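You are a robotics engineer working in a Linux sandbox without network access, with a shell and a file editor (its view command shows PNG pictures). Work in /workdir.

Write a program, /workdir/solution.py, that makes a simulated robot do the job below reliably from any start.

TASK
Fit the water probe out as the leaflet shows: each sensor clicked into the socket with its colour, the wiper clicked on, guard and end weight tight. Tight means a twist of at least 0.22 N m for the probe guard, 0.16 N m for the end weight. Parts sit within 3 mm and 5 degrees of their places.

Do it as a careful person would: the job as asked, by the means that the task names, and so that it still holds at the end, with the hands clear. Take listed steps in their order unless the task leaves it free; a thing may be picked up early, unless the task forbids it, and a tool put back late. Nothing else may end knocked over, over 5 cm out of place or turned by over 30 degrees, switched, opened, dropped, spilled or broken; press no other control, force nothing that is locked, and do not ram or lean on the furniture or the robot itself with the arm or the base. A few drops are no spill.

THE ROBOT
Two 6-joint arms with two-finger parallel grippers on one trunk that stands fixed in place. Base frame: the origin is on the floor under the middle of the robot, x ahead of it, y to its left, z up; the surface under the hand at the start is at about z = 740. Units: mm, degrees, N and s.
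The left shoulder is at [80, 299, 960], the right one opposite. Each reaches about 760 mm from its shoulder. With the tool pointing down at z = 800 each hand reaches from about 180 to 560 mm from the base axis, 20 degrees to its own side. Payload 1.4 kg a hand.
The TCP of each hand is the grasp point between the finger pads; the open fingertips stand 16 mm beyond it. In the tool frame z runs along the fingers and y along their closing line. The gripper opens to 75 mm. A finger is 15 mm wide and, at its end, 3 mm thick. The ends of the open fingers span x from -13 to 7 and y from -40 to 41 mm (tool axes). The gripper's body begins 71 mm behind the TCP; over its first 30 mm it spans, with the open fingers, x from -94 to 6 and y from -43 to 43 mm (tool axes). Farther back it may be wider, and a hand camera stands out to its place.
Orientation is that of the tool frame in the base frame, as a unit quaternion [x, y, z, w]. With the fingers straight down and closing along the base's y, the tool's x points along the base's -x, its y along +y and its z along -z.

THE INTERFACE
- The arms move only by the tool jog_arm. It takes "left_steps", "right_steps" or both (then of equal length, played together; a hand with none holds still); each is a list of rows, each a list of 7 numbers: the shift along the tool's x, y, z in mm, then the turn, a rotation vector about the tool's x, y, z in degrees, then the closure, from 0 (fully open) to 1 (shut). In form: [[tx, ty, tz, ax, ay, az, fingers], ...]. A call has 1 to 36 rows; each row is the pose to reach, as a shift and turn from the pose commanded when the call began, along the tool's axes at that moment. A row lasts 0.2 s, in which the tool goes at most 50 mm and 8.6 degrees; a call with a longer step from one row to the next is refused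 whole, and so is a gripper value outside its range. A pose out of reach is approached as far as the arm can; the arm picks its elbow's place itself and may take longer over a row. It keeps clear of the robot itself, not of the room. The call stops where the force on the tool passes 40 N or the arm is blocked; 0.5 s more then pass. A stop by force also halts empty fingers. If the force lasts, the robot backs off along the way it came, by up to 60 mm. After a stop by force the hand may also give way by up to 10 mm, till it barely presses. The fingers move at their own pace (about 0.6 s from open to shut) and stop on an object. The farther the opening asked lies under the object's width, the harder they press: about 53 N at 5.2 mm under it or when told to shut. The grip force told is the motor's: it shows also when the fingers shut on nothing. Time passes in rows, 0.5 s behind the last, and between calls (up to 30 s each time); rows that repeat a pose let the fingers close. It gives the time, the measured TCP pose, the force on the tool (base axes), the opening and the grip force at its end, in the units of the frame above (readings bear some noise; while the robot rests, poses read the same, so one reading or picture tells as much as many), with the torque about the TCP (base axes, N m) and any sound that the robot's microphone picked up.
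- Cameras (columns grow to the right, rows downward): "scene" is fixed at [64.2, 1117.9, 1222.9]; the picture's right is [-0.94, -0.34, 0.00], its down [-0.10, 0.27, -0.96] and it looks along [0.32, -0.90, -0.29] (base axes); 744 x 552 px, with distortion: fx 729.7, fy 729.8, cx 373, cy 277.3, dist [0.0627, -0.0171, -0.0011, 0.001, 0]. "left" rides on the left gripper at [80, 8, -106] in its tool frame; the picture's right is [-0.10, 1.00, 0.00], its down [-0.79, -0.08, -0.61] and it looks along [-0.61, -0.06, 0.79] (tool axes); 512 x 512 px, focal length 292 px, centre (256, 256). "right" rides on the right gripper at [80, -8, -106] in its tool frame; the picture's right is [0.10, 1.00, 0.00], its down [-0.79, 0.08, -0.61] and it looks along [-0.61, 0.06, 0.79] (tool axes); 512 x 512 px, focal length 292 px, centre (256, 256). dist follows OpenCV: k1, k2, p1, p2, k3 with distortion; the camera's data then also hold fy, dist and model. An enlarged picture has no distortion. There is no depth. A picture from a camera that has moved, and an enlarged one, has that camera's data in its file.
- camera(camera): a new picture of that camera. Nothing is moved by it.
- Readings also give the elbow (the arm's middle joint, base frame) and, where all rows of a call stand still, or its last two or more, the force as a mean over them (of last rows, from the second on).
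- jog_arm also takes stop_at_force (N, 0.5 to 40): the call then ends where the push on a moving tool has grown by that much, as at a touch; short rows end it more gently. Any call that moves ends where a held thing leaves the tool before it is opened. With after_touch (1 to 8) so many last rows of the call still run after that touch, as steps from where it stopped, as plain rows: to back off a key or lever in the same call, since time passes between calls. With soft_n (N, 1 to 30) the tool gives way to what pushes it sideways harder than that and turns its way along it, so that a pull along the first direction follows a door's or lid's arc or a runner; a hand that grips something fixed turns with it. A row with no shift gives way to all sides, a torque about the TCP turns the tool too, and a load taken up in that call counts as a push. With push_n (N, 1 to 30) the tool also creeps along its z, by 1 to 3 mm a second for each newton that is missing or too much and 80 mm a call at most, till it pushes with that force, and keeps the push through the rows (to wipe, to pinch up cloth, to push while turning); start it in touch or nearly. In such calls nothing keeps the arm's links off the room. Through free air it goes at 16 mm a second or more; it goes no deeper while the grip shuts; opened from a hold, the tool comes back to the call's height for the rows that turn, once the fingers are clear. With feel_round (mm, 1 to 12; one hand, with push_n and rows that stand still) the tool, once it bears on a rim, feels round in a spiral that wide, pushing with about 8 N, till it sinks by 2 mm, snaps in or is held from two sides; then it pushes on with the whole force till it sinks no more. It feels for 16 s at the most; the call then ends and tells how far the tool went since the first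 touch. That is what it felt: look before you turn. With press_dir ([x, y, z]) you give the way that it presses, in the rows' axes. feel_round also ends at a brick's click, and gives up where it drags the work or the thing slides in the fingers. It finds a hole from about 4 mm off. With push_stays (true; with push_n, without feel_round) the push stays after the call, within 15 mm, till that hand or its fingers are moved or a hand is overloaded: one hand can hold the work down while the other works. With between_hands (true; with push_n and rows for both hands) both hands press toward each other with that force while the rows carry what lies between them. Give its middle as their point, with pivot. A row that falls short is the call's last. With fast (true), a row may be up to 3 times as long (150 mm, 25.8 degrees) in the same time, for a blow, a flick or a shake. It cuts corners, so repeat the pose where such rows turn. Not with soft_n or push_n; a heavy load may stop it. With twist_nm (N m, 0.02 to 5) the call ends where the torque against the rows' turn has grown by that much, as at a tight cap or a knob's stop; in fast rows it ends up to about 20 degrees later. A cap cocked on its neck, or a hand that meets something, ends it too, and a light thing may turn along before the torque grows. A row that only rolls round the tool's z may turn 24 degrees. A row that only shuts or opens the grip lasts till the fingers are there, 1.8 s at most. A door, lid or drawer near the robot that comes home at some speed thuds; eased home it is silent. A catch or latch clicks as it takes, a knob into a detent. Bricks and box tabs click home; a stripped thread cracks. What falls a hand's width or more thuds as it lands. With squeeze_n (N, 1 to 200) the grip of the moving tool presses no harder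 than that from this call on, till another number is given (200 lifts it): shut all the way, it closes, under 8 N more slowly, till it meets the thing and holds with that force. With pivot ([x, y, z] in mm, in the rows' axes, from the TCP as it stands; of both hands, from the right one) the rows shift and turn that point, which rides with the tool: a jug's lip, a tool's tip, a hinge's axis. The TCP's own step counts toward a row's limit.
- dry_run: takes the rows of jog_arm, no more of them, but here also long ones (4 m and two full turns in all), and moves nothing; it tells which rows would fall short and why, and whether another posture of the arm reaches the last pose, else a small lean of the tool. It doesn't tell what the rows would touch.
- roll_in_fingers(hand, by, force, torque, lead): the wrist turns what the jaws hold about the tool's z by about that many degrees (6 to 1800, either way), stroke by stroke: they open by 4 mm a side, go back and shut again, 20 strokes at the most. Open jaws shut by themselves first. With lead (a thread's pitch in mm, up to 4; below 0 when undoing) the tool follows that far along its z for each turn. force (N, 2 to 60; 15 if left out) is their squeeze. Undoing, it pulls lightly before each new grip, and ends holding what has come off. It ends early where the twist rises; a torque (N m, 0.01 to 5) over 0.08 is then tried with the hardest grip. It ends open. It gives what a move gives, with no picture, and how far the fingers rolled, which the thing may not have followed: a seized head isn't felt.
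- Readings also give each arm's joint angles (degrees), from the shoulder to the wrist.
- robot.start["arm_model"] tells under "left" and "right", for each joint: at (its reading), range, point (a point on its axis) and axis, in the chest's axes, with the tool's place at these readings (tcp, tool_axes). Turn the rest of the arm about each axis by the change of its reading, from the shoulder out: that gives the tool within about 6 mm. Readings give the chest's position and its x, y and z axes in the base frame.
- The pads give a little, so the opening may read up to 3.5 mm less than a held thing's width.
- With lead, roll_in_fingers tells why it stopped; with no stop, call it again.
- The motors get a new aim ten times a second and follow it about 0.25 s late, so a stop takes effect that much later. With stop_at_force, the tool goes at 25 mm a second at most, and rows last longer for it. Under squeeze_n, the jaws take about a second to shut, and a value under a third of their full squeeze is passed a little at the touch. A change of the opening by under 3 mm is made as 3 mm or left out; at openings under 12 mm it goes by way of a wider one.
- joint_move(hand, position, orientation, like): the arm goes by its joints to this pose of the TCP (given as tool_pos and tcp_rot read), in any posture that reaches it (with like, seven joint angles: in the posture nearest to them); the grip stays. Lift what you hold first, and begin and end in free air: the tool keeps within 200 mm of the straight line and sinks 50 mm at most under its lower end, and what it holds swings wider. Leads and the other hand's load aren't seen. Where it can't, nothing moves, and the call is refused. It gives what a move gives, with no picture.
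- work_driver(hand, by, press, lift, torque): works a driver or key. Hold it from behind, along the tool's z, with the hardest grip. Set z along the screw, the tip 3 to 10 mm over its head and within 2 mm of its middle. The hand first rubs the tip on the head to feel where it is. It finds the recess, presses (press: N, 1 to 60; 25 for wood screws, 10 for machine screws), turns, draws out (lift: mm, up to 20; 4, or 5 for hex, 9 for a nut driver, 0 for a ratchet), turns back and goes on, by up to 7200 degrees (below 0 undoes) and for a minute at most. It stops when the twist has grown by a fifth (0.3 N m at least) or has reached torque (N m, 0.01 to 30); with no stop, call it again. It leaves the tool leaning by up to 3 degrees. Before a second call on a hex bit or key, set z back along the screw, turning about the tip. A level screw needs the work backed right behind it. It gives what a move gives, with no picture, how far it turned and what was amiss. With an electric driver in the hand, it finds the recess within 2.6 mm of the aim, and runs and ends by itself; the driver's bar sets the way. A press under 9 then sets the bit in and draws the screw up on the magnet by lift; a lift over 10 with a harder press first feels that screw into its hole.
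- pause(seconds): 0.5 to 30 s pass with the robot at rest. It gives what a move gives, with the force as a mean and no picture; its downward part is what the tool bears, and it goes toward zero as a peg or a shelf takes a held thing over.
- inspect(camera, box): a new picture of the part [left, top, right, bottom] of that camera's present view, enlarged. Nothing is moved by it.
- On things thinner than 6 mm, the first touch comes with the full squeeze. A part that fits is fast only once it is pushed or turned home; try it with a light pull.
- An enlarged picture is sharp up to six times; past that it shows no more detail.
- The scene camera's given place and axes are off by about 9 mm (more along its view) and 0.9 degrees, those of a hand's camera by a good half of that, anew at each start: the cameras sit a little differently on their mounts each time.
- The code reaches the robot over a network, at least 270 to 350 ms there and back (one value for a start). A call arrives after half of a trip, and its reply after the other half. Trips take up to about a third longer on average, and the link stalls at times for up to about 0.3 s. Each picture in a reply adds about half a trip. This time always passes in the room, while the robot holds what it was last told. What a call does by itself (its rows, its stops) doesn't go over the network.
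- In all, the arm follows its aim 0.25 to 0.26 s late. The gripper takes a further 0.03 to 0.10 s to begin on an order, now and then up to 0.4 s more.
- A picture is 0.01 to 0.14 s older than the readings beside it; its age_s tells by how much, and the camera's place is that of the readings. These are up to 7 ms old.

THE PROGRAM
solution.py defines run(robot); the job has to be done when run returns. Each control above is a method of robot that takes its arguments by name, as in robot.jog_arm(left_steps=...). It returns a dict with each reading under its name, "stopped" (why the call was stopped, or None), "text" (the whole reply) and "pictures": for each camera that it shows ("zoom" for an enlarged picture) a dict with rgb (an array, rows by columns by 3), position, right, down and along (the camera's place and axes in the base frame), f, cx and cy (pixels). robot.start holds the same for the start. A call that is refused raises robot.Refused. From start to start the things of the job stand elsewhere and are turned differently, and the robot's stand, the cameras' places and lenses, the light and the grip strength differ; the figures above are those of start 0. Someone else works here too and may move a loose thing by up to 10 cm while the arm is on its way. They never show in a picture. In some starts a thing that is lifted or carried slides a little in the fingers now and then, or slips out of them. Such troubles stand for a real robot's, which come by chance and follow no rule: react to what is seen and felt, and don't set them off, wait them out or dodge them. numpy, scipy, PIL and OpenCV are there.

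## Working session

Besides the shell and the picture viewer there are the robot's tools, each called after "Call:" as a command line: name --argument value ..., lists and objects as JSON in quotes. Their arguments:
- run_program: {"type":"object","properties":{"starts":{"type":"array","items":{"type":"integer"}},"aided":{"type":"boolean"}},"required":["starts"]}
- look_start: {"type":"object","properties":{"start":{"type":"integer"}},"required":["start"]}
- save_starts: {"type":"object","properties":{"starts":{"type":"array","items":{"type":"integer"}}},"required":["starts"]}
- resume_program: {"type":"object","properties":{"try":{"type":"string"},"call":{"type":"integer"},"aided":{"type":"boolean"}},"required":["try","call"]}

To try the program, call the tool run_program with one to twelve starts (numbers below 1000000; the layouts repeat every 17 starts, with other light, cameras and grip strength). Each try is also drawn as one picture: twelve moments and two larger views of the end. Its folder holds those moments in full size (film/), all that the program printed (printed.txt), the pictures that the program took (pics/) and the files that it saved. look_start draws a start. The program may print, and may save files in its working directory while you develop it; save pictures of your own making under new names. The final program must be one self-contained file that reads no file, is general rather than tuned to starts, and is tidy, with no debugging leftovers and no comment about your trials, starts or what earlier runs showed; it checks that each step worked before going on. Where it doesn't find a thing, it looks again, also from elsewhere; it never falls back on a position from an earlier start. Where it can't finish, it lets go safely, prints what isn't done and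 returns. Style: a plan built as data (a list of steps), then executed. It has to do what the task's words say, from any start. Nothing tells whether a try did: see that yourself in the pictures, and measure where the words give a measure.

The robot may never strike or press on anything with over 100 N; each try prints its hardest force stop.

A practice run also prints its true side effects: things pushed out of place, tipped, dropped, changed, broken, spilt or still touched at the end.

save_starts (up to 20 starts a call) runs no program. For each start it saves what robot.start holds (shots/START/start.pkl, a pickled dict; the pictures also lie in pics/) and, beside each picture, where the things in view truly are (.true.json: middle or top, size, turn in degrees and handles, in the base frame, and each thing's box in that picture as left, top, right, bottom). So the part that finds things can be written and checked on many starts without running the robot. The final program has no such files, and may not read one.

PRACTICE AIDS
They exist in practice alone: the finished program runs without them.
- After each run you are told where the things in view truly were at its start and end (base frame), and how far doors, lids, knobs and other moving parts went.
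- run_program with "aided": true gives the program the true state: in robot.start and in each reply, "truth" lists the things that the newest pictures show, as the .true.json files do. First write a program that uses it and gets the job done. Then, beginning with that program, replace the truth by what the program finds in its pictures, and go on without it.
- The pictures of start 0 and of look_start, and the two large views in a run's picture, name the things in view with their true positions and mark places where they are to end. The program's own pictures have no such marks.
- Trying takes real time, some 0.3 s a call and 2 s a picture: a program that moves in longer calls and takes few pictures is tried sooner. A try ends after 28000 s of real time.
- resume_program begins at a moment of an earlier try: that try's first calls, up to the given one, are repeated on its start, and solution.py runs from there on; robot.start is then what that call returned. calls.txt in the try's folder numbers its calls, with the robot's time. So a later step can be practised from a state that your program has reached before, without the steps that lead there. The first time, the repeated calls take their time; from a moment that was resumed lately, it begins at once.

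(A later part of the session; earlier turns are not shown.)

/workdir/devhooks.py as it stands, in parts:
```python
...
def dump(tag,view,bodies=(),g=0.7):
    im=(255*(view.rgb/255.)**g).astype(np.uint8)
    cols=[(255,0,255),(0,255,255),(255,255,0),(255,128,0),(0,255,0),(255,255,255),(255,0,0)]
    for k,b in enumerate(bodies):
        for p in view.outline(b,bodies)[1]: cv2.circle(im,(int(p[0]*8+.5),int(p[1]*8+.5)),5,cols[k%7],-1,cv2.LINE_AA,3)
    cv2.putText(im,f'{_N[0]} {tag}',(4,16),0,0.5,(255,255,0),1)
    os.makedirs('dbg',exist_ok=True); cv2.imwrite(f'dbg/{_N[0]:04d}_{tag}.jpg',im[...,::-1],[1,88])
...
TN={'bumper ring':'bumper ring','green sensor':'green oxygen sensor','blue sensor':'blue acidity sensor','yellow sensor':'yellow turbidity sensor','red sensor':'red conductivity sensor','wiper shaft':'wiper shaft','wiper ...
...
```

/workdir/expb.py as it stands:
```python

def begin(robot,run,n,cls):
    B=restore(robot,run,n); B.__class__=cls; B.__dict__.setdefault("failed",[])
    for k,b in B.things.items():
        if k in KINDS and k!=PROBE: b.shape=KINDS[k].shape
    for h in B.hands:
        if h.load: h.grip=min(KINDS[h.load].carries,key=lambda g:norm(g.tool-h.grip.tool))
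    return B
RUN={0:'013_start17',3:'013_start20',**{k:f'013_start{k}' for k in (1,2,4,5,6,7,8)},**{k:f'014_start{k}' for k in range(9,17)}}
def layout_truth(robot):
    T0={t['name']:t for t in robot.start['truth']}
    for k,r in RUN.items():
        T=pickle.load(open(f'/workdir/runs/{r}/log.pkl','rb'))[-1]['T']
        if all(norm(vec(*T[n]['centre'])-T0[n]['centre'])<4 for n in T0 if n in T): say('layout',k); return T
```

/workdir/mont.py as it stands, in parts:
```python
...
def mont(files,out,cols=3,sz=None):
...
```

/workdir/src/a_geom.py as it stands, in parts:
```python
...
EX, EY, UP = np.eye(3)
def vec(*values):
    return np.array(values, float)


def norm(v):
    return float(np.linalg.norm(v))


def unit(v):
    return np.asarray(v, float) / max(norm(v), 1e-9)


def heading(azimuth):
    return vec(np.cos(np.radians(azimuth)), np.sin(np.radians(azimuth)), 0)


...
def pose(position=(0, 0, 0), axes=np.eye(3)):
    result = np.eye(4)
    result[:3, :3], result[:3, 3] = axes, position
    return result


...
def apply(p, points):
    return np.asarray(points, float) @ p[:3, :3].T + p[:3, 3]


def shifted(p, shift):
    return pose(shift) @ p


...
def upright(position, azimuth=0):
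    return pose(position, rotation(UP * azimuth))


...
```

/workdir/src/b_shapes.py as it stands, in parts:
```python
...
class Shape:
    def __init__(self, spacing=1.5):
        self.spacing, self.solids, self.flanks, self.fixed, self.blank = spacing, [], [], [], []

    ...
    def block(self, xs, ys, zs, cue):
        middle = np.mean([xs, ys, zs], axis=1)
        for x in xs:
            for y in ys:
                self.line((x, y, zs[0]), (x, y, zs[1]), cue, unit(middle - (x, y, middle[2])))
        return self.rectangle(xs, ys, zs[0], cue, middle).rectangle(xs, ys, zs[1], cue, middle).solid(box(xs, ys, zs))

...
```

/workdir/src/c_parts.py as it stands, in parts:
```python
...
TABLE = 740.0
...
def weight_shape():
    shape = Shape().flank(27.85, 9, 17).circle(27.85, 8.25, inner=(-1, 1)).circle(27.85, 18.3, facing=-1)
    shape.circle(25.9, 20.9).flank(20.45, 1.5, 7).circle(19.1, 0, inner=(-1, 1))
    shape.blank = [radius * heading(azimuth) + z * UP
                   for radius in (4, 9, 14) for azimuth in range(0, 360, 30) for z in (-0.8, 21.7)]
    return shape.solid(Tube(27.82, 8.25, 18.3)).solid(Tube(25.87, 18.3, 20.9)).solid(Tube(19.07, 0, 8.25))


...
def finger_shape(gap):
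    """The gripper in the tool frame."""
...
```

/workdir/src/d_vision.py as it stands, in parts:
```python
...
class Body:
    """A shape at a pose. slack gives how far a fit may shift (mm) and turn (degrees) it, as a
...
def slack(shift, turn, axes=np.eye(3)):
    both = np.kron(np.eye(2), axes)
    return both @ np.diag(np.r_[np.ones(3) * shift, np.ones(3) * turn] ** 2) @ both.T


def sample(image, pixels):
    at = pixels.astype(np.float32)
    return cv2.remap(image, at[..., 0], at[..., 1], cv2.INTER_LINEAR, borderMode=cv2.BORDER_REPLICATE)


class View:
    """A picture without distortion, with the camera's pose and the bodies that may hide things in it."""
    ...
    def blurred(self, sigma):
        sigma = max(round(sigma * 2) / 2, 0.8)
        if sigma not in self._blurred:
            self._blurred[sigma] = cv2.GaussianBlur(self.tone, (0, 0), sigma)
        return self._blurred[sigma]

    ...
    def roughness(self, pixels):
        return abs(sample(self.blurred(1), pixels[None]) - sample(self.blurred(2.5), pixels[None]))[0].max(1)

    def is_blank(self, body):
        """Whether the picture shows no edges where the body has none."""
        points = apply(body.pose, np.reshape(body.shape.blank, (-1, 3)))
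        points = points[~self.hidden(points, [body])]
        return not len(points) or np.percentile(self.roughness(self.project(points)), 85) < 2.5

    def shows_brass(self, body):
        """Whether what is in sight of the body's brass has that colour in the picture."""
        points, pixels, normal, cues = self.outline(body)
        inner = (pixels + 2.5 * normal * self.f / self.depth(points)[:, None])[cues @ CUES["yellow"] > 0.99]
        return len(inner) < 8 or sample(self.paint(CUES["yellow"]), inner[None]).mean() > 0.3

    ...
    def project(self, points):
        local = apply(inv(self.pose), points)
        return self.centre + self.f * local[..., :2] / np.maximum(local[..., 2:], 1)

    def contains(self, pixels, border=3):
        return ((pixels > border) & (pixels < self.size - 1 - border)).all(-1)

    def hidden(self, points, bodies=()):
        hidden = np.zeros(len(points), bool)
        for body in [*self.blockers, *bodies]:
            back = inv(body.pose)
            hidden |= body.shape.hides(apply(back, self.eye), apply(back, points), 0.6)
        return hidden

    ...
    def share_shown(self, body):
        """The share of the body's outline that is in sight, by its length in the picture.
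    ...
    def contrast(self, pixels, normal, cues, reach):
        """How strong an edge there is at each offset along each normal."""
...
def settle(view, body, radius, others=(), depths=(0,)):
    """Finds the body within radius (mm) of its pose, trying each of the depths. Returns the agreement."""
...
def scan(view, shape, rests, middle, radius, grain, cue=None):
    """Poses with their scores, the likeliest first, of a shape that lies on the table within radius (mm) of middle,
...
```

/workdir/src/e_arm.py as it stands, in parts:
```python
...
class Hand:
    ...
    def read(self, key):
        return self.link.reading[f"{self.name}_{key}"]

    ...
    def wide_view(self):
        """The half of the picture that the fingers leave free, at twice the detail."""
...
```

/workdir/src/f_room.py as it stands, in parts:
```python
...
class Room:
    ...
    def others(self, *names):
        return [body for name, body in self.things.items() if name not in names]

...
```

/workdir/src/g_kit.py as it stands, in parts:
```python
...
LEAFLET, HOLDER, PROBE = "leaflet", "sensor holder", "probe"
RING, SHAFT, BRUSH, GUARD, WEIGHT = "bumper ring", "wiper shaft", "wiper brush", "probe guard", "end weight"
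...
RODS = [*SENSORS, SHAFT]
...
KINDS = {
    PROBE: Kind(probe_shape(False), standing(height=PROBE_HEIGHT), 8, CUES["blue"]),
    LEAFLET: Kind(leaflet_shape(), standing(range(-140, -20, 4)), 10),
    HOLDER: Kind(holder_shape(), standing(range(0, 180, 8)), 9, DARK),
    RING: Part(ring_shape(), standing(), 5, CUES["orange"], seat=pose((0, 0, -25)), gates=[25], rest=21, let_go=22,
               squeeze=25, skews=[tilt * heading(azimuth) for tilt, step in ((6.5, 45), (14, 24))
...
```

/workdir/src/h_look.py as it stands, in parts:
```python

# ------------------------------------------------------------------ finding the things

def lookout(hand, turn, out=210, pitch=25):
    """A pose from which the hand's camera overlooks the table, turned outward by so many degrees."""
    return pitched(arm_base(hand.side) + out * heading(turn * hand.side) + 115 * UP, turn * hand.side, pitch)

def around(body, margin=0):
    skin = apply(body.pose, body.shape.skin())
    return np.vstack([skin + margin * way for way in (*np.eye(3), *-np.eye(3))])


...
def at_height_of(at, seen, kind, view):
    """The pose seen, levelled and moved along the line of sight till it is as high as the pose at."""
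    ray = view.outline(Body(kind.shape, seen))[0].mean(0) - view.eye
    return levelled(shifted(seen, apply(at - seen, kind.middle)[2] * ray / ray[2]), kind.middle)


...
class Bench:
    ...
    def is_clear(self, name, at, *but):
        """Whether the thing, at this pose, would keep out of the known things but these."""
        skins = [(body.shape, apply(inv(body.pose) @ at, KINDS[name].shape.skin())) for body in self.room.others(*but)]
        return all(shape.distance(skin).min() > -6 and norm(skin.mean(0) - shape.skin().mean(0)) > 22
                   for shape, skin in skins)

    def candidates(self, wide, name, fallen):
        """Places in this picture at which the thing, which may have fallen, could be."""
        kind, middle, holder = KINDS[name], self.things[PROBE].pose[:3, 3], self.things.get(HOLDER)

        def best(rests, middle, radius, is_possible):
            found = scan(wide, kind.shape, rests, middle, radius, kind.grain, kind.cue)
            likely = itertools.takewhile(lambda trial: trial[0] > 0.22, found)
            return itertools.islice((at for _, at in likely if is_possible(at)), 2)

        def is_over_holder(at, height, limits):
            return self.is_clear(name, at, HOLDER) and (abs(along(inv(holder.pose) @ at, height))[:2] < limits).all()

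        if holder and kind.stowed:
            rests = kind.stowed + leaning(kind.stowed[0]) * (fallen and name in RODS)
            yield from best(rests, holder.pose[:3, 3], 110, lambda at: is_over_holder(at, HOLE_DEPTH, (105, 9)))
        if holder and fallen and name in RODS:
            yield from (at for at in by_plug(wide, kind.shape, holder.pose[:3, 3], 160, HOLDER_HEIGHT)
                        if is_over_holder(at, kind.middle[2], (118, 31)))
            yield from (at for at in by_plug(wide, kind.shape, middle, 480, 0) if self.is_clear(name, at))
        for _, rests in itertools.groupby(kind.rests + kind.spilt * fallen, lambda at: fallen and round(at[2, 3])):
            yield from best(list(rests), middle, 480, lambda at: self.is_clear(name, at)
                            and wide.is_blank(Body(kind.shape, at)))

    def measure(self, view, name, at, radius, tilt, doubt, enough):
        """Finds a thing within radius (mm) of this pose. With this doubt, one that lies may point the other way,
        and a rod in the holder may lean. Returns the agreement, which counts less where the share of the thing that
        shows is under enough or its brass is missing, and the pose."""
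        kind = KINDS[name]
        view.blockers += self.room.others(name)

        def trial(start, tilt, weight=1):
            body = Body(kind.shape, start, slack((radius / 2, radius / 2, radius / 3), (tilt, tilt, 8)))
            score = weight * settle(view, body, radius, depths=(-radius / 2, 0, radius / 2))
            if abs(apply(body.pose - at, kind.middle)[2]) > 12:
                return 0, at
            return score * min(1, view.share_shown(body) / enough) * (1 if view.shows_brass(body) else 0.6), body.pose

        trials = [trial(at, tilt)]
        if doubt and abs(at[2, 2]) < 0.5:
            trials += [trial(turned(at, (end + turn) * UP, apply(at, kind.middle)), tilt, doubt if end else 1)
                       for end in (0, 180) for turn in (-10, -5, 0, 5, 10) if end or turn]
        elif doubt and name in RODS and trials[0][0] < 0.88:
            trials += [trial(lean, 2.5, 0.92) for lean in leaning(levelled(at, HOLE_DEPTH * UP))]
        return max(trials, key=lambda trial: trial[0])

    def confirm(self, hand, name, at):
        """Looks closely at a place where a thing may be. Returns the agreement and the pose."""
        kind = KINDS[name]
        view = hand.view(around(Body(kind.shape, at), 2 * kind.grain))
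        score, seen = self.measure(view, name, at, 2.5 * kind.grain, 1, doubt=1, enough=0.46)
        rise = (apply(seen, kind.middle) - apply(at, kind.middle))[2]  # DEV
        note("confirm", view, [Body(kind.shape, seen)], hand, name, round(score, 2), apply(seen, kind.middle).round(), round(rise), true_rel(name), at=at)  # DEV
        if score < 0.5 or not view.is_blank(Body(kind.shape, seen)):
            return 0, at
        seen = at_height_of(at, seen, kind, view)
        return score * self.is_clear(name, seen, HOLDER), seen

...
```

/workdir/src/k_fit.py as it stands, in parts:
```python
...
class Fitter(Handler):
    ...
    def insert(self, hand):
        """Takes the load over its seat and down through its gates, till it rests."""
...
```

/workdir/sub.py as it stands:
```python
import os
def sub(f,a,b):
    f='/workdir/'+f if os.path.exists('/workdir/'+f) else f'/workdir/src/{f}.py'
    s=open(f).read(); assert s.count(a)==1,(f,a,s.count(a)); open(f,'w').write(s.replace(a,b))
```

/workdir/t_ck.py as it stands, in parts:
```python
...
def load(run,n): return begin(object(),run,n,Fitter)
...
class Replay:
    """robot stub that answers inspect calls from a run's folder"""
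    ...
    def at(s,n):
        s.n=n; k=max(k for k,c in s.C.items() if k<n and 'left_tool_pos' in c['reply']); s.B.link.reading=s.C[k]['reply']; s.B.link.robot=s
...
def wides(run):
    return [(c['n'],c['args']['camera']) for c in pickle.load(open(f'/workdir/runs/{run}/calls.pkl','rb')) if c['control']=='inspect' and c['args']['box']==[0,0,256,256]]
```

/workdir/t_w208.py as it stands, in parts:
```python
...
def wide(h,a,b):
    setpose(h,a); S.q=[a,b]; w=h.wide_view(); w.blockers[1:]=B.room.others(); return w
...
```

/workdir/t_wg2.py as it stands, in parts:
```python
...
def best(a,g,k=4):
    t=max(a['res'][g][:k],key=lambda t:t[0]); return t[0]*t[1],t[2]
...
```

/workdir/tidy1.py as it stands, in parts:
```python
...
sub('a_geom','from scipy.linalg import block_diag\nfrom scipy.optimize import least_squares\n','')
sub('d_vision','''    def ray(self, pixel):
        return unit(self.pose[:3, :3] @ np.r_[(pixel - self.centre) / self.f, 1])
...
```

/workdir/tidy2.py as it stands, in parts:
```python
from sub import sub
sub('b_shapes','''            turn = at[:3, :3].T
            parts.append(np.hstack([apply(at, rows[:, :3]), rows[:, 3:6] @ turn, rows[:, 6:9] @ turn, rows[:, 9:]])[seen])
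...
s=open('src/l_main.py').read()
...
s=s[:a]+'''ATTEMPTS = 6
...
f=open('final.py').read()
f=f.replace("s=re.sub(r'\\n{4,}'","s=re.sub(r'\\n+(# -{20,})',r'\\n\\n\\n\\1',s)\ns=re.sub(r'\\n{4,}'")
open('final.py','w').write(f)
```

```bash
cd /workdir && cat > t_wb2.py <<'E'
exec(open("/workdir/t_ck.py").read())
A=sum((pickle.load(open(f'/workdir/tmp/wg{k}.pkl','rb')) for k in (0,1)),[])
def mk(png,s):
    P=s['pose']; v=View(dict(rgb=np.array(Image.open(png).convert('RGB')),f=s['f'],cx=s['centre'][0]+.5,cy=s['centre'][1]+.5,position=P[:3,3],right=P[:3,0],down=P[:3,1],along=P[:3,2])); v.blockers=[Body(finger_shape(round(s['gap'])),s['tool'])]; return v
T=[];F=[]; ims=[]
def stats(v,at):
    b=Body(KINDS[WEIGHT].shape,at); out=[]
    for radii in ((4,9,14),(3,6,9,12,15),(4,9,14,19),(4,8,12,16,20)):
        p=apply(at,np.array([r*heading(a)+z*UP for r in radii for a in range(0,360,20) for z in (-0.8,21.7) if z>0 or r<16])); p=p[~v.hidden(p,[b])]
        if not len(p): out+= [0,0,0]; continue
        px=v.project(p); r=v.roughness(px); tone=sample(v.blurred(2.5),px[None])[0].mean(1)
        out+=[np.percentile(r,85),np.percentile(r,95),np.percentile(tone,95)-np.percentile(tone,5)]
    return out+[np.median(abs(v.blurred(1)-v.blurred(2.5)).max(2))]
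for a in A:
    t=max(a['res'][2.4],key=lambda t:t[0])
    if t[0]<0.6: continue
    v=mk(a['png'],a)
    if a['d']<45: T.append(stats(v,t[3]))
    elif t[3][1,3]>390 and t[3][0,3]>480: F.append(stats(v,t[3])); ims.append(a['png'])
T=np.array(T);F=np.array(F)
for k in range(12):
    print(k,'T',np.percentile(T[:,k],[50,90,97,100]).round(2),'F',np.percentile(F[:,k],[0,3,10,50]).round(2))
pickle.dump((T,F),open('/workdir/tmp/tf.pkl','wb'))
import sys; sys.path.insert(0,'/workdir'); from mont import mont
mont(ims[::5][:8]+[a['png'] for a in A if a['d']<45][::30][:4],'/workdir/tmp/m.png',6,200)
E
python3 t_wb2.py
```

```text
0 T [0.43 0.66 0.77 1.09] F [0.83 0.84 0.93 1.34]
1 T [0.54 0.88 0.98 5.99] F [1.28 1.39 1.58 2.3 ]
2 T [ 2.58  4.61  6.83 57.84] F [21.32 26.07 26.9  29.37]
3 T [0.44 0.68 0.74 0.85] F [0.73 0.8  0.98 1.3 ]
4 T [0.56 0.85 0.99 6.75] F [1.41 1.51 1.88 2.39]
5 T [ 2.59  4.69  7.15 62.75] F [22.79 25.95 27.41 30.67]
6 T [0.43 0.66 0.78 1.17] F [0.69 0.71 0.82 1.09]
7 T [0.54 0.85 1.03 9.65] F [1.21 1.27 1.5  2.06]
8 T [ 3.28  5.86  9.86 74.79] F [23.87 25.06 26.55 31.57]
9 T [0.43 0.67 0.76 0.84] F [0.6  0.62 0.82 1.07]
10 T [0.55 0.84 0.98 6.72] F [1.42 1.45 1.6  2.1 ]
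11 T [ 3.41  6.17 10.28 79.79] F [26.33 27.12 27.95 31.28]
```

View /workdir/tmp/m.png

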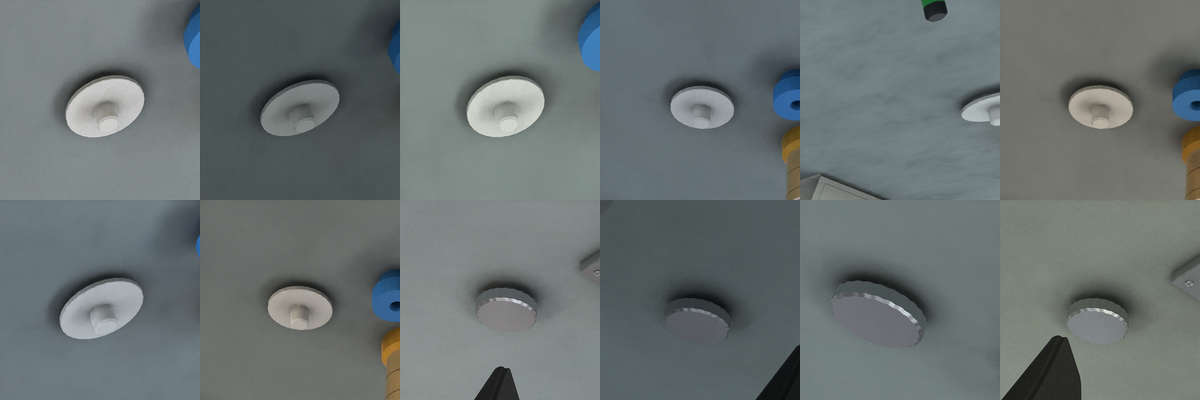

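```bash
cd /workdir && grep -l wset *.py; cat $(grep -l "wset.pkl','wb'" *.py) | head -40; grep -n "def wide_view" -A22 src/e_arm.py; ls runs | tail -40 | tr '\n' ' '
```

```text
t_wg.py
t_wset.py
"""collect weight confirms/looks with original pictures"""
exec(open("/workdir/t_ck.py").read())
runs=sorted(f.split('/')[-1] for f in glob.glob('/workdir/runs/0[78]*_start*') if f.split('/')[-1][:3] in('072','074','075','077','079','081'))
rng=np.random.default_rng(0); S=[]
for run in runs:
    cks=sorted(int(f.split('/')[-1][:-4]) for f in glob.glob(f'/workdir/runs/{run}/ck/*.pkl'))
    try: L=pickle.load(open(f'/workdir/runs/{run}/log.pkl','rb')); C=pickle.load(open(f'/workdir/runs/{run}/calls.pkl','rb'))
    except Exception: continue
    F=sorted(glob.glob(f'/workdir/runs/{run}/pics/*_zoom.json'),key=lambda f:int(f.split('/')[-1].split('_')[0])); I=[c['n'] for c in C if c['control']=='inspect']
    if len(F)!=len(I): print('skip',run,len(F),len(I)); continue
    for e in L:
        if e['tag']=='confirm' and e['name']==WEIGHT:
            t=(e['T'] or {}).get(TN[WEIGHT])
            if t is None: continue
            d=norm(apply(e['at'],KINDS[WEIGHT].middle)[:2]-vec(*t['centre'][:2]))
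            k=max([c for c in cks if c<e['n']] or cks[:1])
            S.append(dict(run=run,n=e['n'],ck=k,png=F[I.index(e['n'])][:-5]+'.png',d=d,t=t,**{x:e[x] for x in('at','pose','f','centre','gap','tool','score')}))
pickle.dump(S,open('/workdir/tmp/wset.pkl','wb'))
print(len(S),sum(s['d']<45 for s in S),sum(s['d']>=45 and s['score']>0.35 for s in S),sum(os.path.exists(s['png']) for s in S))
173:    def wide_view(self):
174-        """The half of the picture that the fingers leave free, at twice the detail."""
175-        width, height = (int(x) for x in self.lens().size)
176-        halves = [self.link.call("inspect", camera=self.name, box=[left, 0, left + width // 2, height // 2])
177-                  ["pictures"]["zoom"] for left in (0, width // 2)]
178-        left, right = (half["rgb"].astype(float) for half in halves)
179-        gain = np.median((left[:, -2:] + 1) / (right[:, :2] + 1), axis=(0, 1))
180-        return self.placed(View({**halves[0], "rgb": np.hstack([left, right * gain]).clip(0, 255)}))
181-
182-    def placed(self, view):
183-        lens = self.lens()
184-        view.pose, view.blockers = lens.pose, lens.blockers
185-        return view
186-
187-    def lens(self, tool=None):
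188-        """The start picture's camera, put where the camera is now or would be at this tool pose."""
189-        view, tool = copy.copy(self.link.first_views[self.name]), self.tool if tool is None else tool
190-        view.pose = tool @ self.mount @ self.link.first_mounts[self.name]
191-        view.blockers = [Body(finger_shape(round(self.gap)), tool)]
192-        return view
193-
194-    def measure_mount(self):
195-        """Corrects the camera's place by where it sees the fingers. Returns the agreement."""
077_start180 077_start184 078_start185 078_start186 078_start187 078_start188 078_start189 078_start190 078_start191 078_start192 078_start193 078_start194 078_start195 078_start196 079_start197 079_start198 079_start199 079_start200 079_start201 079_start202 079_start203 079_start214 079_start218 079_start231 079_start235 079_start248 080_start204 080_start205 080_start206 080_start207 080_start208 080_start209 080_start210 080_start211 080_start212 080_start213 080_start215 080_start216 081_start208 081_start213 
```

```bash
cd /workdir && cat > t_wscan.py <<'E'
exec(open("/workdir/t_ck.py").read())
part=int(sys.argv[1])
runs=sorted(f.split('/')[-1] for f in glob.glob('/workdir/runs/0[78]*_start*') if f.split('/')[-1][:3] in('075','077','079','081'))[part::2]
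out=[]
for run in runs:
    try:
        cks=sorted(int(f.split('/')[-1][:-4]) for f in glob.glob(f'/workdir/runs/{run}/ck/*.pkl')); L=pickle.load(open(f'/workdir/runs/{run}/log.pkl','rb'))
        B=load(run,cks[0]); R=Replay(run,B)
    except Exception as e: print('skip',run,e); continue
    ts=[e['T'][TN[WEIGHT]] for e in L if e['n']<cks[0] and e.get('T') and TN[WEIGHT] in e['T']]
    if not ts: continue
    true=vec(*ts[0]['centre']); B.things.pop(WEIGHT,None); kind=KINDS[WEIGHT]
    for n,cam in [w for w in wides(run) if w[0]<cks[0]][1:5]:
        R.at(n); h=[h for h in B.hands if h.name==cam][0]
        try: w=h.wide_view()
        except Exception as e: print(run,n,e); continue
        w.blockers[1:]=B.room.others()
        share=w.share_shown(Body(kind.shape,upright((*true[:2],TABLE),0)))
        if share<0.6: continue
        res={}
        for g in (1,2.4):
            v=copy.copy(w); v.tone=w.tone*g; v._blurred={}
            c=[(s,at[:2,3]) for s,at in itertools.islice(((s,at) for s,at in scan(v,kind.shape,kind.rests,B.things[PROBE].pose[:3,3],480,kind.grain,kind.cue) if B.is_clear(WEIGHT,at)),10)]
            res[g]=c
        out.append(dict(run=run,n=n,true=true,eye=w.eye,res=res,share=share))
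        pickle.dump(out,open(f'/workdir/tmp/ws{part}.pkl','wb'))
print(len(out))
E
(timeout 560 python3 t_wscan.py 0 & timeout 560 python3 t_wscan.py 1; wait) 2>&1 | tail; cat > t_wscan2.py <<'E'
import pickle,numpy as np,collections
A=sum((pickle.load(open(f'/workdir/tmp/ws{k}.pkl','rb')) for k in (0,1)),[])
print(len(A))
for g in (1,2.4):
  for apart in (0,28):
    R=[];D=[];S=[]
    for a in A:
        c=[]
        for s,p in a['res'][g]:
            if all(np.linalg.norm(p-q)>apart for _,q in c): c.append((s,p))
        k=[i for i,(s,p) in enumerate(c) if np.linalg.norm(p-a['true'][:2])<40]
        R.append(k[0] if k else 9)
        if k:
            ray=(a['true']-a['eye'])[:2]; ray/=np.linalg.norm(ray); d=a['true'][:2]-c[k[0]][1]; D.append((d@ray,d@(ray[::-1]*[1,-1]))); S.append(c[k[0]][0])
    print(g,apart,sorted(collections.Counter(R).items()),np.percentile(D,[0,5,25,50,75,95,100],axis=0).round().T.tolist(),np.percentile(S,[0,5,50]).round(2))
E
python3 t_wscan2.py
```

```text
32
37
69
1 0 [(0, 43), (1, 16), (2, 7), (3, 3)] [[-11.0, -5.0, 1.0, 6.0, 16.0, 26.0, 36.0], [-9.0, -7.0, -3.0, -1.0, 1.0, 9.0, 12.0]] [0.3  0.33 0.42]
1 28 [(0, 43), (1, 18), (2, 6), (3, 2)] [[-11.0, -5.0, 1.0, 6.0, 16.0, 26.0, 36.0], [-9.0, -7.0, -3.0, -1.0, 1.0, 9.0, 12.0]] [0.3  0.33 0.42]
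2.4 0 [(0, 46), (1, 15), (2, 7), (3, 1)] [[-11.0, -6.0, 0.0, 4.0, 18.0, 29.0, 38.0], [-10.0, -7.0, -4.0, -2.0, 1.0, 9.0, 12.0]] [0.45 0.47 0.56]
2.4 28 [(0, 46), (1, 17), (2, 5), (3, 1)] [[-11.0, -6.0, 0.0, 4.0, 18.0, 29.0, 38.0], [-10.0, -7.0, -4.0, -2.0, 1.0, 9.0, 12.0]] [0.45 0.47 0.56]
```

```bash
cd /workdir && python3 - <<'E'
from sub import sub
sub('d_vision','''    def is_blank(self, body):
        """Whether the picture shows no edges where the body has none."""
        points = apply(body.pose, np.reshape(body.shape.blank, (-1, 3)))
        points = points[~self.hidden(points, [body])]
        return not len(points) or np.percentile(self.roughness(self.project(points)), 85) < 2.5
''','''    def enhanced(self, gain):
        """The same view with more contrast."""
        view = copy.copy(self)
        view.tone, view._blurred = gain * self.tone, {}
        return view

    def shows_plain_top(self, body):
        """Whether the body's plain face, if it has one and that is up, is of one shade in the picture."""
        points = apply(body.pose, np.reshape(body.shape.plain, (-1, 3)))
        pixels = self.project(points)[~self.hidden(points, [body])]
        pixels = pixels[self.contains(pixels)]
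        if len(pixels) < 8 or abs(body.pose[2, 2]) < 0.7:
            return True
        return np.ptp(np.percentile(sample(self.blurred(2.5), pixels[None])[0].mean(1), (8, 92))) < 14
''')
sub('c_parts','''    shape.blank = [radius * heading(azimuth) + z * UP
                   for radius in (4, 9, 14) for azimuth in range(0, 360, 30) for z in (-0.8, 21.7)]''','''    shape.plain = [radius * heading(azimuth) + z * UP
                   for radius in (4, 9, 14) for azimuth in range(0, 360, 20) for z in (-0.8, 21.7)]''')
sub('b_shapes','self.fixed, self.blank = ','self.fixed, self.plain = ')
sub('h_look','''            yield from best(list(rests), middle, 480, lambda at: self.is_clear(name, at)
                            and wide.is_blank(Body(kind.shape, at)))''','''            yield from best(list(rests), middle, 480, lambda at: self.is_clear(name, at))''')
sub('h_look','''            return itertools.islice((at for _, at in likely if is_possible(at)), 2)''','''            return itertools.islice((at for _, at in likely if is_possible(at)), 4 if name == WEIGHT else 2)''')
sub('h_look','''        and a rod in the holder may lean. Returns the agreement, which counts less where the share of the thing that
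        shows is under enough or its brass is missing, and the pose."""
        kind = KINDS[name]
        view.blockers += self.room.others(name)

        def trial(start, tilt, weight=1):
            body = Body(kind.shape, start, slack((radius / 2, radius / 2, radius / 3), (tilt, tilt, 8)))
            score = weight * settle(view, body, radius, depths=(-radius / 2, 0, radius / 2))
            if abs(apply(body.pose - at, kind.middle)[2]) > 12:
                return 0, at
            return score * min(1, view.share_shown(body) / enough) * (1 if view.shows_brass(body) else 0.6), body.pose
''','''        a rod in the holder may lean, and the weight, which is faint on the table, may have been taken for its shadow.
        Returns the agreement, which counts less where the share of the thing that shows is under enough or its
        surface looks wrong, and the pose."""
        kind = KINDS[name]
        view.blockers += self.room.others(name)
        edges = view.enhanced(GAIN) if name == WEIGHT else view

        def trial(start, tilt, trust=1):
            body = Body(kind.shape, start, slack((radius / 2, radius / 2, radius / 3), (tilt, tilt, 8)))
            score = trust * settle(edges, body, radius, depths=(-radius / 2, 0, radius / 2))
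            if abs(apply(body.pose - at, kind.middle)[2]) > 12:
                return 0, at
            looks_right = view.shows_brass(body) and view.shows_plain_top(body)
            return score * min(1, view.share_shown(body) / enough) * (1 if looks_right else 0.6), body.pose
''')
sub('h_look','''        elif doubt and name in RODS and trials[0][0] < 0.88:''','''        elif doubt and name == WEIGHT and trials[0][0] < 0.88:
            away = unit((at[:3, 3] - view.eye) * (1, 1, 0))
            trials += [trial(shifted(at, way * away), tilt) for way in (-12, 12, 24, 34)]
        elif doubt and name in RODS and trials[0][0] < 0.88:''')
sub('h_look','if score < 0.5 or not view.is_blank(Body(kind.shape, seen)):','if score < 0.5:')
sub('h_look','view = hand.view(around(Body(kind.shape, at), 2 * kind.grain))','view = hand.view(around(Body(kind.shape, at), 25 if name == WEIGHT else 2 * kind.grain))')
sub('h_look','''# ------------------------------------------------------------------ finding the things
''','''# ------------------------------------------------------------------ finding the things

GAIN = 2.4

''')
E
sed -n 1,6p src/b_shapes.py; grep -n "def view" -A16 src/e_arm.py
cat > t_wg3.py <<'E'
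exec(open("/workdir/t_ck.py").read())
part=int(sys.argv[1]); A=pickle.load(open(f'/workdir/tmp/wg{part}.pkl','rb')); cache={}; out=[]; rng=np.random.default_rng(part)
for s in A:
    key=s['run'],s['ck']
    if key not in cache: cache={key:load(*key)}
    B=cache[key]; P=s['pose']
    v=View(dict(rgb=np.array(Image.open(s['png']).convert('RGB')),f=s['f'],cx=s['centre'][0]+.5,cy=s['centre'][1]+.5,position=P[:3,3],right=P[:3,0],down=P[:3,1],along=P[:3,2]))
    v.blockers=[Body(finger_shape(round(s['gap'])),s['tool'])]
    sc,seen=B.measure(v,WEIGHT,s['at'],10,1,1,0.46)
    r=dict(run=s['run'],n=s['n'],png=s['png'],d=s['d'],old=s['score'],g2=s['g2'],sc=sc,seen=seen,clear=B.is_clear(WEIGHT,seen,HOLDER,WEIGHT),plain=v.shows_plain_top(Body(KINDS[WEIGHT].shape,seen)),e=norm(apply(at_height_of(s['at'],seen,KINDS[WEIGHT],v),KINDS[WEIGHT].middle)[:2]-vec(*s['t']['centre'][:2])) if sc>0.3 else 99)
    out.append(r); pickle.dump(out,open(f'/workdir/tmp/wh{part}.pkl','wb'))
E
(timeout 560 python3 t_wg3.py 0 & timeout 560 python3 t_wg3.py 1; wait) 2>&1 | tail
cat > t_wg4.py <<'E'
import pickle,numpy as np
A=sum((pickle.load(open(f'/workdir/tmp/wh{k}.pkl','rb')) for k in (0,1)),[])
T=[a for a in A if a['d']<45]; F=[a for a in A if a['d']>=45]
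print(len(T),np.percentile([a['sc'] for a in T],[0,5,10,25,50]).round(2),np.percentile([a['e'] for a in T],[50,90,97,100]).round(),len(F),np.percentile([a['sc']*a['clear'] for a in F],[50,75,90,97,100]).round(2))
for a in sorted(F,key=lambda a:-a['sc'])[:10]: print('F',a['run'],a['n'],round(a['sc'],2),a['clear'],a['plain'],round(a['g2'],2),a['seen'][:3,3].round(),a['seen'][2,2].round(1))
for a in sorted(T,key=lambda a:a['sc'])[:12]: print('T',a['run'],a['n'],round(a['sc'],2),a['old'],a['plain'],round(a['d']),round(a['e']),round(a['g2'],2))
E
python3 t_wg4.py
```

```text
# ------------------------------------------------------------------ shapes
# A shape holds the edges that a camera can see of a thing, blank points where it sees none, and the solids
# that hide or block.
# An edge's cue is the colour that its inner side has more of; without a cue any contrast counts.

169:    def view(self, around, border=8):
170-        """A picture from this hand, enlarged to the given points."""
171-        return self.placed(self.link.zoom(self.name, self.lens(), around, border))
172-
173-    def wide_view(self):
174-        """The half of the picture that the fingers leave free, at twice the detail."""
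175-        width, height = (int(x) for x in self.lens().size)
176-        halves = [self.link.call("inspect", camera=self.name, box=[left, 0, left + width // 2, height // 2])
177-                  ["pictures"]["zoom"] for left in (0, width // 2)]
178-        left, right = (half["rgb"].astype(float) for half in halves)
179-        gain = np.median((left[:, -2:] + 1) / (right[:, :2] + 1), axis=(0, 1))
180-        return self.placed(View({**halves[0], "rgb": np.hstack([left, right * gain]).clip(0, 255)}))
181-
182-    def placed(self, view):
183-        lens = self.lens()
184-        view.pose, view.blockers = lens.pose, lens.blockers
185-        return view
144 [0.24 0.77 0.8  0.84 0.89] [ 7. 15. 22. 99.] 140 [0.36 0.4  0.47 0.63 0.74]
F 074_start115 565 0.74 True True 0.26 [176. 133. 762.] 0.0
F 072_start106 69 0.72 True True 0.79 [528. -96. 749.] 1.0
F 079_start214 767 0.7 True True 0.34 [754. 273. 770.] -0.0
F 079_start214 790 0.67 True True 0.48 [495. 591. 773.] 0.0
F 074_start120 573 0.64 True True 0.29 [524. 401. 765.] -0.0
F 074_start115 575 0.59 True True 0.28 [ 171. -190.  766.] 0.0
F 074_start115 543 0.58 False True 0.26 [797. 269. 774.] -0.0
F 079_start200 83 0.57 True True 0.64 [ 611. -242.  736.] 1.0
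F 079_start235 73 0.57 False True 0.78 [407. 418. 737.] 1.0
F 072_start106 88 0.55 True True 0.57 [ 482. -295.  746.] 1.0
T 072_start106 99 0.24 0.17 False 26 99 0.74
T 077_start157 100 0.29 0.14 True 26 99 0.31
T 074_start123 180 0.33 0.17 True 26 17 0.6
T 075_start140 102 0.43 0.15 True 23 15 0.67
T 075_start140 59 0.62 0.3 True 29 19 0.65
T 072_start117 193 0.68 0.69 True 6 6 0.38
T 079_start200 53 0.74 0.52 True 10 6 0.57
T 077_start157 57 0.77 0.46 True 27 19 0.56
T 077_start157 145 0.77 0.35 True 32 22 0.53
T 081_start208 52 0.77 0.29 True 24 14 0.36
T 075_start140 97 0.78 0.56 True 16 6 0.5
T 079_start200 58 0.79 0.45 True 24 13 0.53
```

```bash
cd /workdir && cat > t_wg5.py <<'E'
exec(open("/workdir/t_ck.py").read())
part=int(sys.argv[1]); A=pickle.load(open(f'/workdir/tmp/wg{part}.pkl','rb')); cache={}; out=[]; rng=np.random.default_rng(part)
A=[s for s in A if s['at'][2,2]>0.9 and (s['g2']>0.42 or rng.random()<0.2)]
print(len(A))
for s in A:
    key=s['run'],s['ck']
    if key not in cache: cache={key:load(*key)}
    B=cache[key]; P=s['pose']
    v=View(dict(rgb=np.array(Image.open(s['png']).convert('RGB')),f=s['f'],cx=s['centre'][0]+.5,cy=s['centre'][1]+.5,position=P[:3,3],right=P[:3,0],down=P[:3,1],along=P[:3,2]))
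    grain=float(np.median(abs(v.blurred(1)-v.blurred(2.5)).max(2))); res={}
    for K in (0.7,0.9,1.1):
        GAIN=float(np.clip(K/grain,1,2.4))
        v.blockers=[Body(finger_shape(round(s['gap'])),s['tool'])]
        sc,seen=B.measure(v,WEIGHT,s['at'],10,1,1,0.46); res[K]=sc*B.is_clear(WEIGHT,seen,HOLDER,WEIGHT)
    out.append(dict(run=s['run'],n=s['n'],png=s['png'],d=s['d'],grain=grain,res=res,old=s['score'])); pickle.dump(out,open(f'/workdir/tmp/wi{part}.pkl','wb'))
E
(timeout 570 python3 t_wg5.py 0 & timeout 570 python3 t_wg5.py 1; wait) 2>&1 | tail
python3 - <<'E'
import pickle,numpy as np
A=sum((pickle.load(open(f'/workdir/tmp/wi{k}.pkl','rb')) for k in (0,1)),[])
T=[a for a in A if a['d']<45]; F=[a for a in A if a['d']>=45]
print(np.percentile([a['grain'] for a in A],[0,25,50,75,100]).round(2))
for K in (0.7,0.9,1.1):
    print(K,len(T),np.percentile([a['res'][K] for a in T],[5,10,25,50]).round(2),len(F),np.sort([a['res'][K] for a in F])[-6:].round(2))
for a in sorted(F,key=lambda a:-a['res'][1.1])[:6]: print(a['run'],a['n'],round(a['grain'],2),[round(x,2) for x in a['res'].values()])
E
```

```text
76
89
[0.18 0.36 0.42 0.46 0.84]
0.7 90 [0.65 0.67 0.76 0.85] 75 [0.4  0.42 0.42 0.44 0.46 0.5 ]
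0.9 90 [0.69 0.75 0.81 0.87] 75 [0.46 0.46 0.47 0.49 0.5  0.52]
1.1 90 [0.71 0.79 0.84 0.88] 75 [0.45 0.46 0.47 0.5  0.55 0.59]
072_start106 69 0.61 [0.38, 0.52, 0.59]
072_start106 88 0.45 [0.44, 0.49, 0.55]
081_start208 41 0.33 [0.5, 0.5, 0.5]
072_start106 73 0.45 [0.33, 0.33, 0.47]
077_start157 68 0.2 [0.46, 0.46, 0.46]
077_start156 520 0.49 [0.36, 0.41, 0.45]
```

```bash
cd /workdir && python3 - <<'E'
from sub import sub
sub('d_vision','''    def enhanced(self, gain):
        """The same view with more contrast."""
        view = copy.copy(self)
        view.tone, view._blurred = gain * self.tone, {}
        return view
''','''    def enhanced(self):
        """The same view with as much more contrast as its grain allows."""
        view, grain = copy.copy(self), np.median(abs(self.blurred(1) - self.blurred(2.5)).max(2))
        view.tone, view._blurred = self.tone * float(np.clip(0.9 / (grain + 1e-3), 1, 2.4)), {}
        return view
''')
sub('h_look','''GAIN = 2.4

''','')
sub('h_look','''# ------------------------------------------------------------------ finding the things


''','''# ------------------------------------------------------------------ finding the things

''')
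sub('h_look','''        edges = view.enhanced(GAIN) if name == WEIGHT else view
''','''        is_faint = name == WEIGHT and abs(at[2, 2]) > 0.7
        edges = view.enhanced() if is_faint else view
''')
sub('h_look','elif doubt and name == WEIGHT and trials[0][0] < 0.88:','elif doubt and is_faint and trials[0][0] < 0.88:')
sub('b_shapes','''# A shape holds the edges that a camera can see of a thing, blank points where it sees none, and the solids
# that hide or block.''','''# A shape holds the edges that a camera can see of a thing, points on its plain faces, and the solids that hide
# or block.''')
E
sed -n 1,8p src/h_look.py; python3 t_w208.py; grep -n "weight" runs/080_start208/*.txt | head -5
```

```text
# ------------------------------------------------------------------ finding the things

def lookout(hand, turn, out=210, pitch=25):
    """A pose from which the hand's camera overlooks the table, turned outward by so many degrees."""
    return pitched(arm_base(hand.side) + out * heading(turn * hand.side) + 115 * UP, turn * hand.side, pitch)

wide 620 [(0.66, array([567., 523.])), (0.41, array([579., 547.])), (0.39, array([639., -13.])), (0.27, array([763., -97.])), (0.27, array([579., 511.])), (0.25, array([595.,   3.])), (0.25, array([519.,  -5.])), (0.25, array([767., 163.]))]
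    622 [567. 523. 750.] 1.0 -> 0 [567. 523. 750.]
    623 [579. 547. 750.] 1.0 -> 0 [579. 547. 750.]
    624 [639. -13. 750.] 1.0 -> 0 [639. -13. 750.]
    625 [579. 511. 750.] 1.0 -> 0 [579. 511. 750.]
wide 666 [(0.6, array([571., 535.])), (0.43, array([583., 555.])), (0.4, array([643.,  -9.])), (0.27, array([763.,  -9.])), (0.26, array([519.,  -1.])), (0.25, array([171., 123.])), (0.23, array([755.,  63.])), (0.23, array([755., 275.]))]
    668 [571. 535. 750.] 1.0 -> 0 [571. 535. 750.]
    669 [583. 555. 750.] 1.0 -> 0 [583. 555. 750.]
    670 [643.  -9. 750.] 1.0 -> 0 [643.  -9. 750.]
    671 [519.  -1. 750.] 1.0 -> 0 [519.  -1. 750.]
wide 745 [(0.39, array([635., -13.])), (0.31, array([515.,   3.])), (0.28, array([443.,  59.])), (0.26, array([619., -21.])), (0.24, array([431.,  75.])), (0.23, array([747.,  43.])), (0.22, array([527.,  47.])), (0.21, array([775.,  31.]))]
    747 [635. -13. 750.] 1.0 -> 0.85 [646.  -8. 750.]
    748 [515.   3. 750.] 1.0 -> 0 [515.   3. 750.]
    749 [619. -21. 750.] 1.0 -> 0.82 [646.  -8. 750.]
    750 [631. -13. 750.] -1.0 -> 0.59 [654.  -4. 750.]
wide 757 [(0.41, array([631., -17.])), (0.31, array([435.,  47.])), (0.29, array([511.,  -5.])), (0.27, array([ 755., -105.])), (0.24, array([767.,  31.])), (0.24, array([767.,  51.])), (0.21, array([759.,  83.])), (0.21, array([755., 155.]))]
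    759 [631. -17. 750.] 1.0 -> 0.79 [638. -14. 750.]
    760 [511.  -5. 750.] 1.0 -> 0 [511.  -5. 750.]
    761 [627. -21. 750.] -1.0 -> 0.57 [646.  -9. 750.]
    762 [511.   3. 750.] -1.0 -> 0 [511.   3. 750.]
wide 676 [(0.31, array([519.,   3.])), (0.27, array([643., -29.])), (0.25, array([527.,  59.])), (0.24, array([ 207., -213.])), (0.24, array([ 175., -213.])), (0.23, array([767., -65.])), (0.23, array([ 207., -157.])), (0.22, array([ 199., -265.]))]
    678 [519.   3. 750.] 1.0 -> 0 [519.   3. 750.]
    679 [643. -29. 750.] 1.0 -> 0 [643. -29. 750.]
    680 [ 207. -213.  750.] 1.0 -> 0 [ 207. -213.  750.]
    681 [ 175. -213.  750.] 1.0 -> 0 [ 175. -213.  750.]
runs/080_start208/printed.txt:2:Trying again: the end weight is not where it was.
runs/080_start208/printed.txt:3:Trying again: neither hand can take the end weight.
runs/080_start208/printed.txt:4:Trying again: neither hand can take the end weight.
runs/080_start208/printed.txt:5:Trying again: the end weight is not where it was.
runs/080_start208/printed.txt:6:Trying again: neither hand can take the end weight.
```

```bash
cd /workdir && ./mk.sh l exp0.py && cat mk.sh sy.sh && tail -5 solution.py
```

```text
#!/bin/bash
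# mk.sh upto exp.py [run call]
cd /workdir; cat src/[a-$1]_*.py devhooks.py expb.py $2 > solution.py
if [ -n "$3" ]; then echo "RESUME=('$3',$4)" >> solution.py; else echo "RESUME=None" >> solution.py; fi
python3 -m py_compile solution.py
#!/bin/bash
# sy.sh run [pattern]: non-motion lines
grep -v '^\[[0-9]*\]   [lr] t' /workdir/runs/$1/say.txt | grep -E "${2:-.}" | cut -c1-${3:-170}
    T0={t['name']:t for t in robot.start['truth']}
    for k,r in RUN.items():
        T=pickle.load(open(f'/workdir/runs/{r}/log.pkl','rb'))[-1]['T']
        if all(norm(vec(*T[n]['centre'])-T0[n]['centre'])<4 for n in T0 if n in T): say('layout',k); return T
RESUME=None
```

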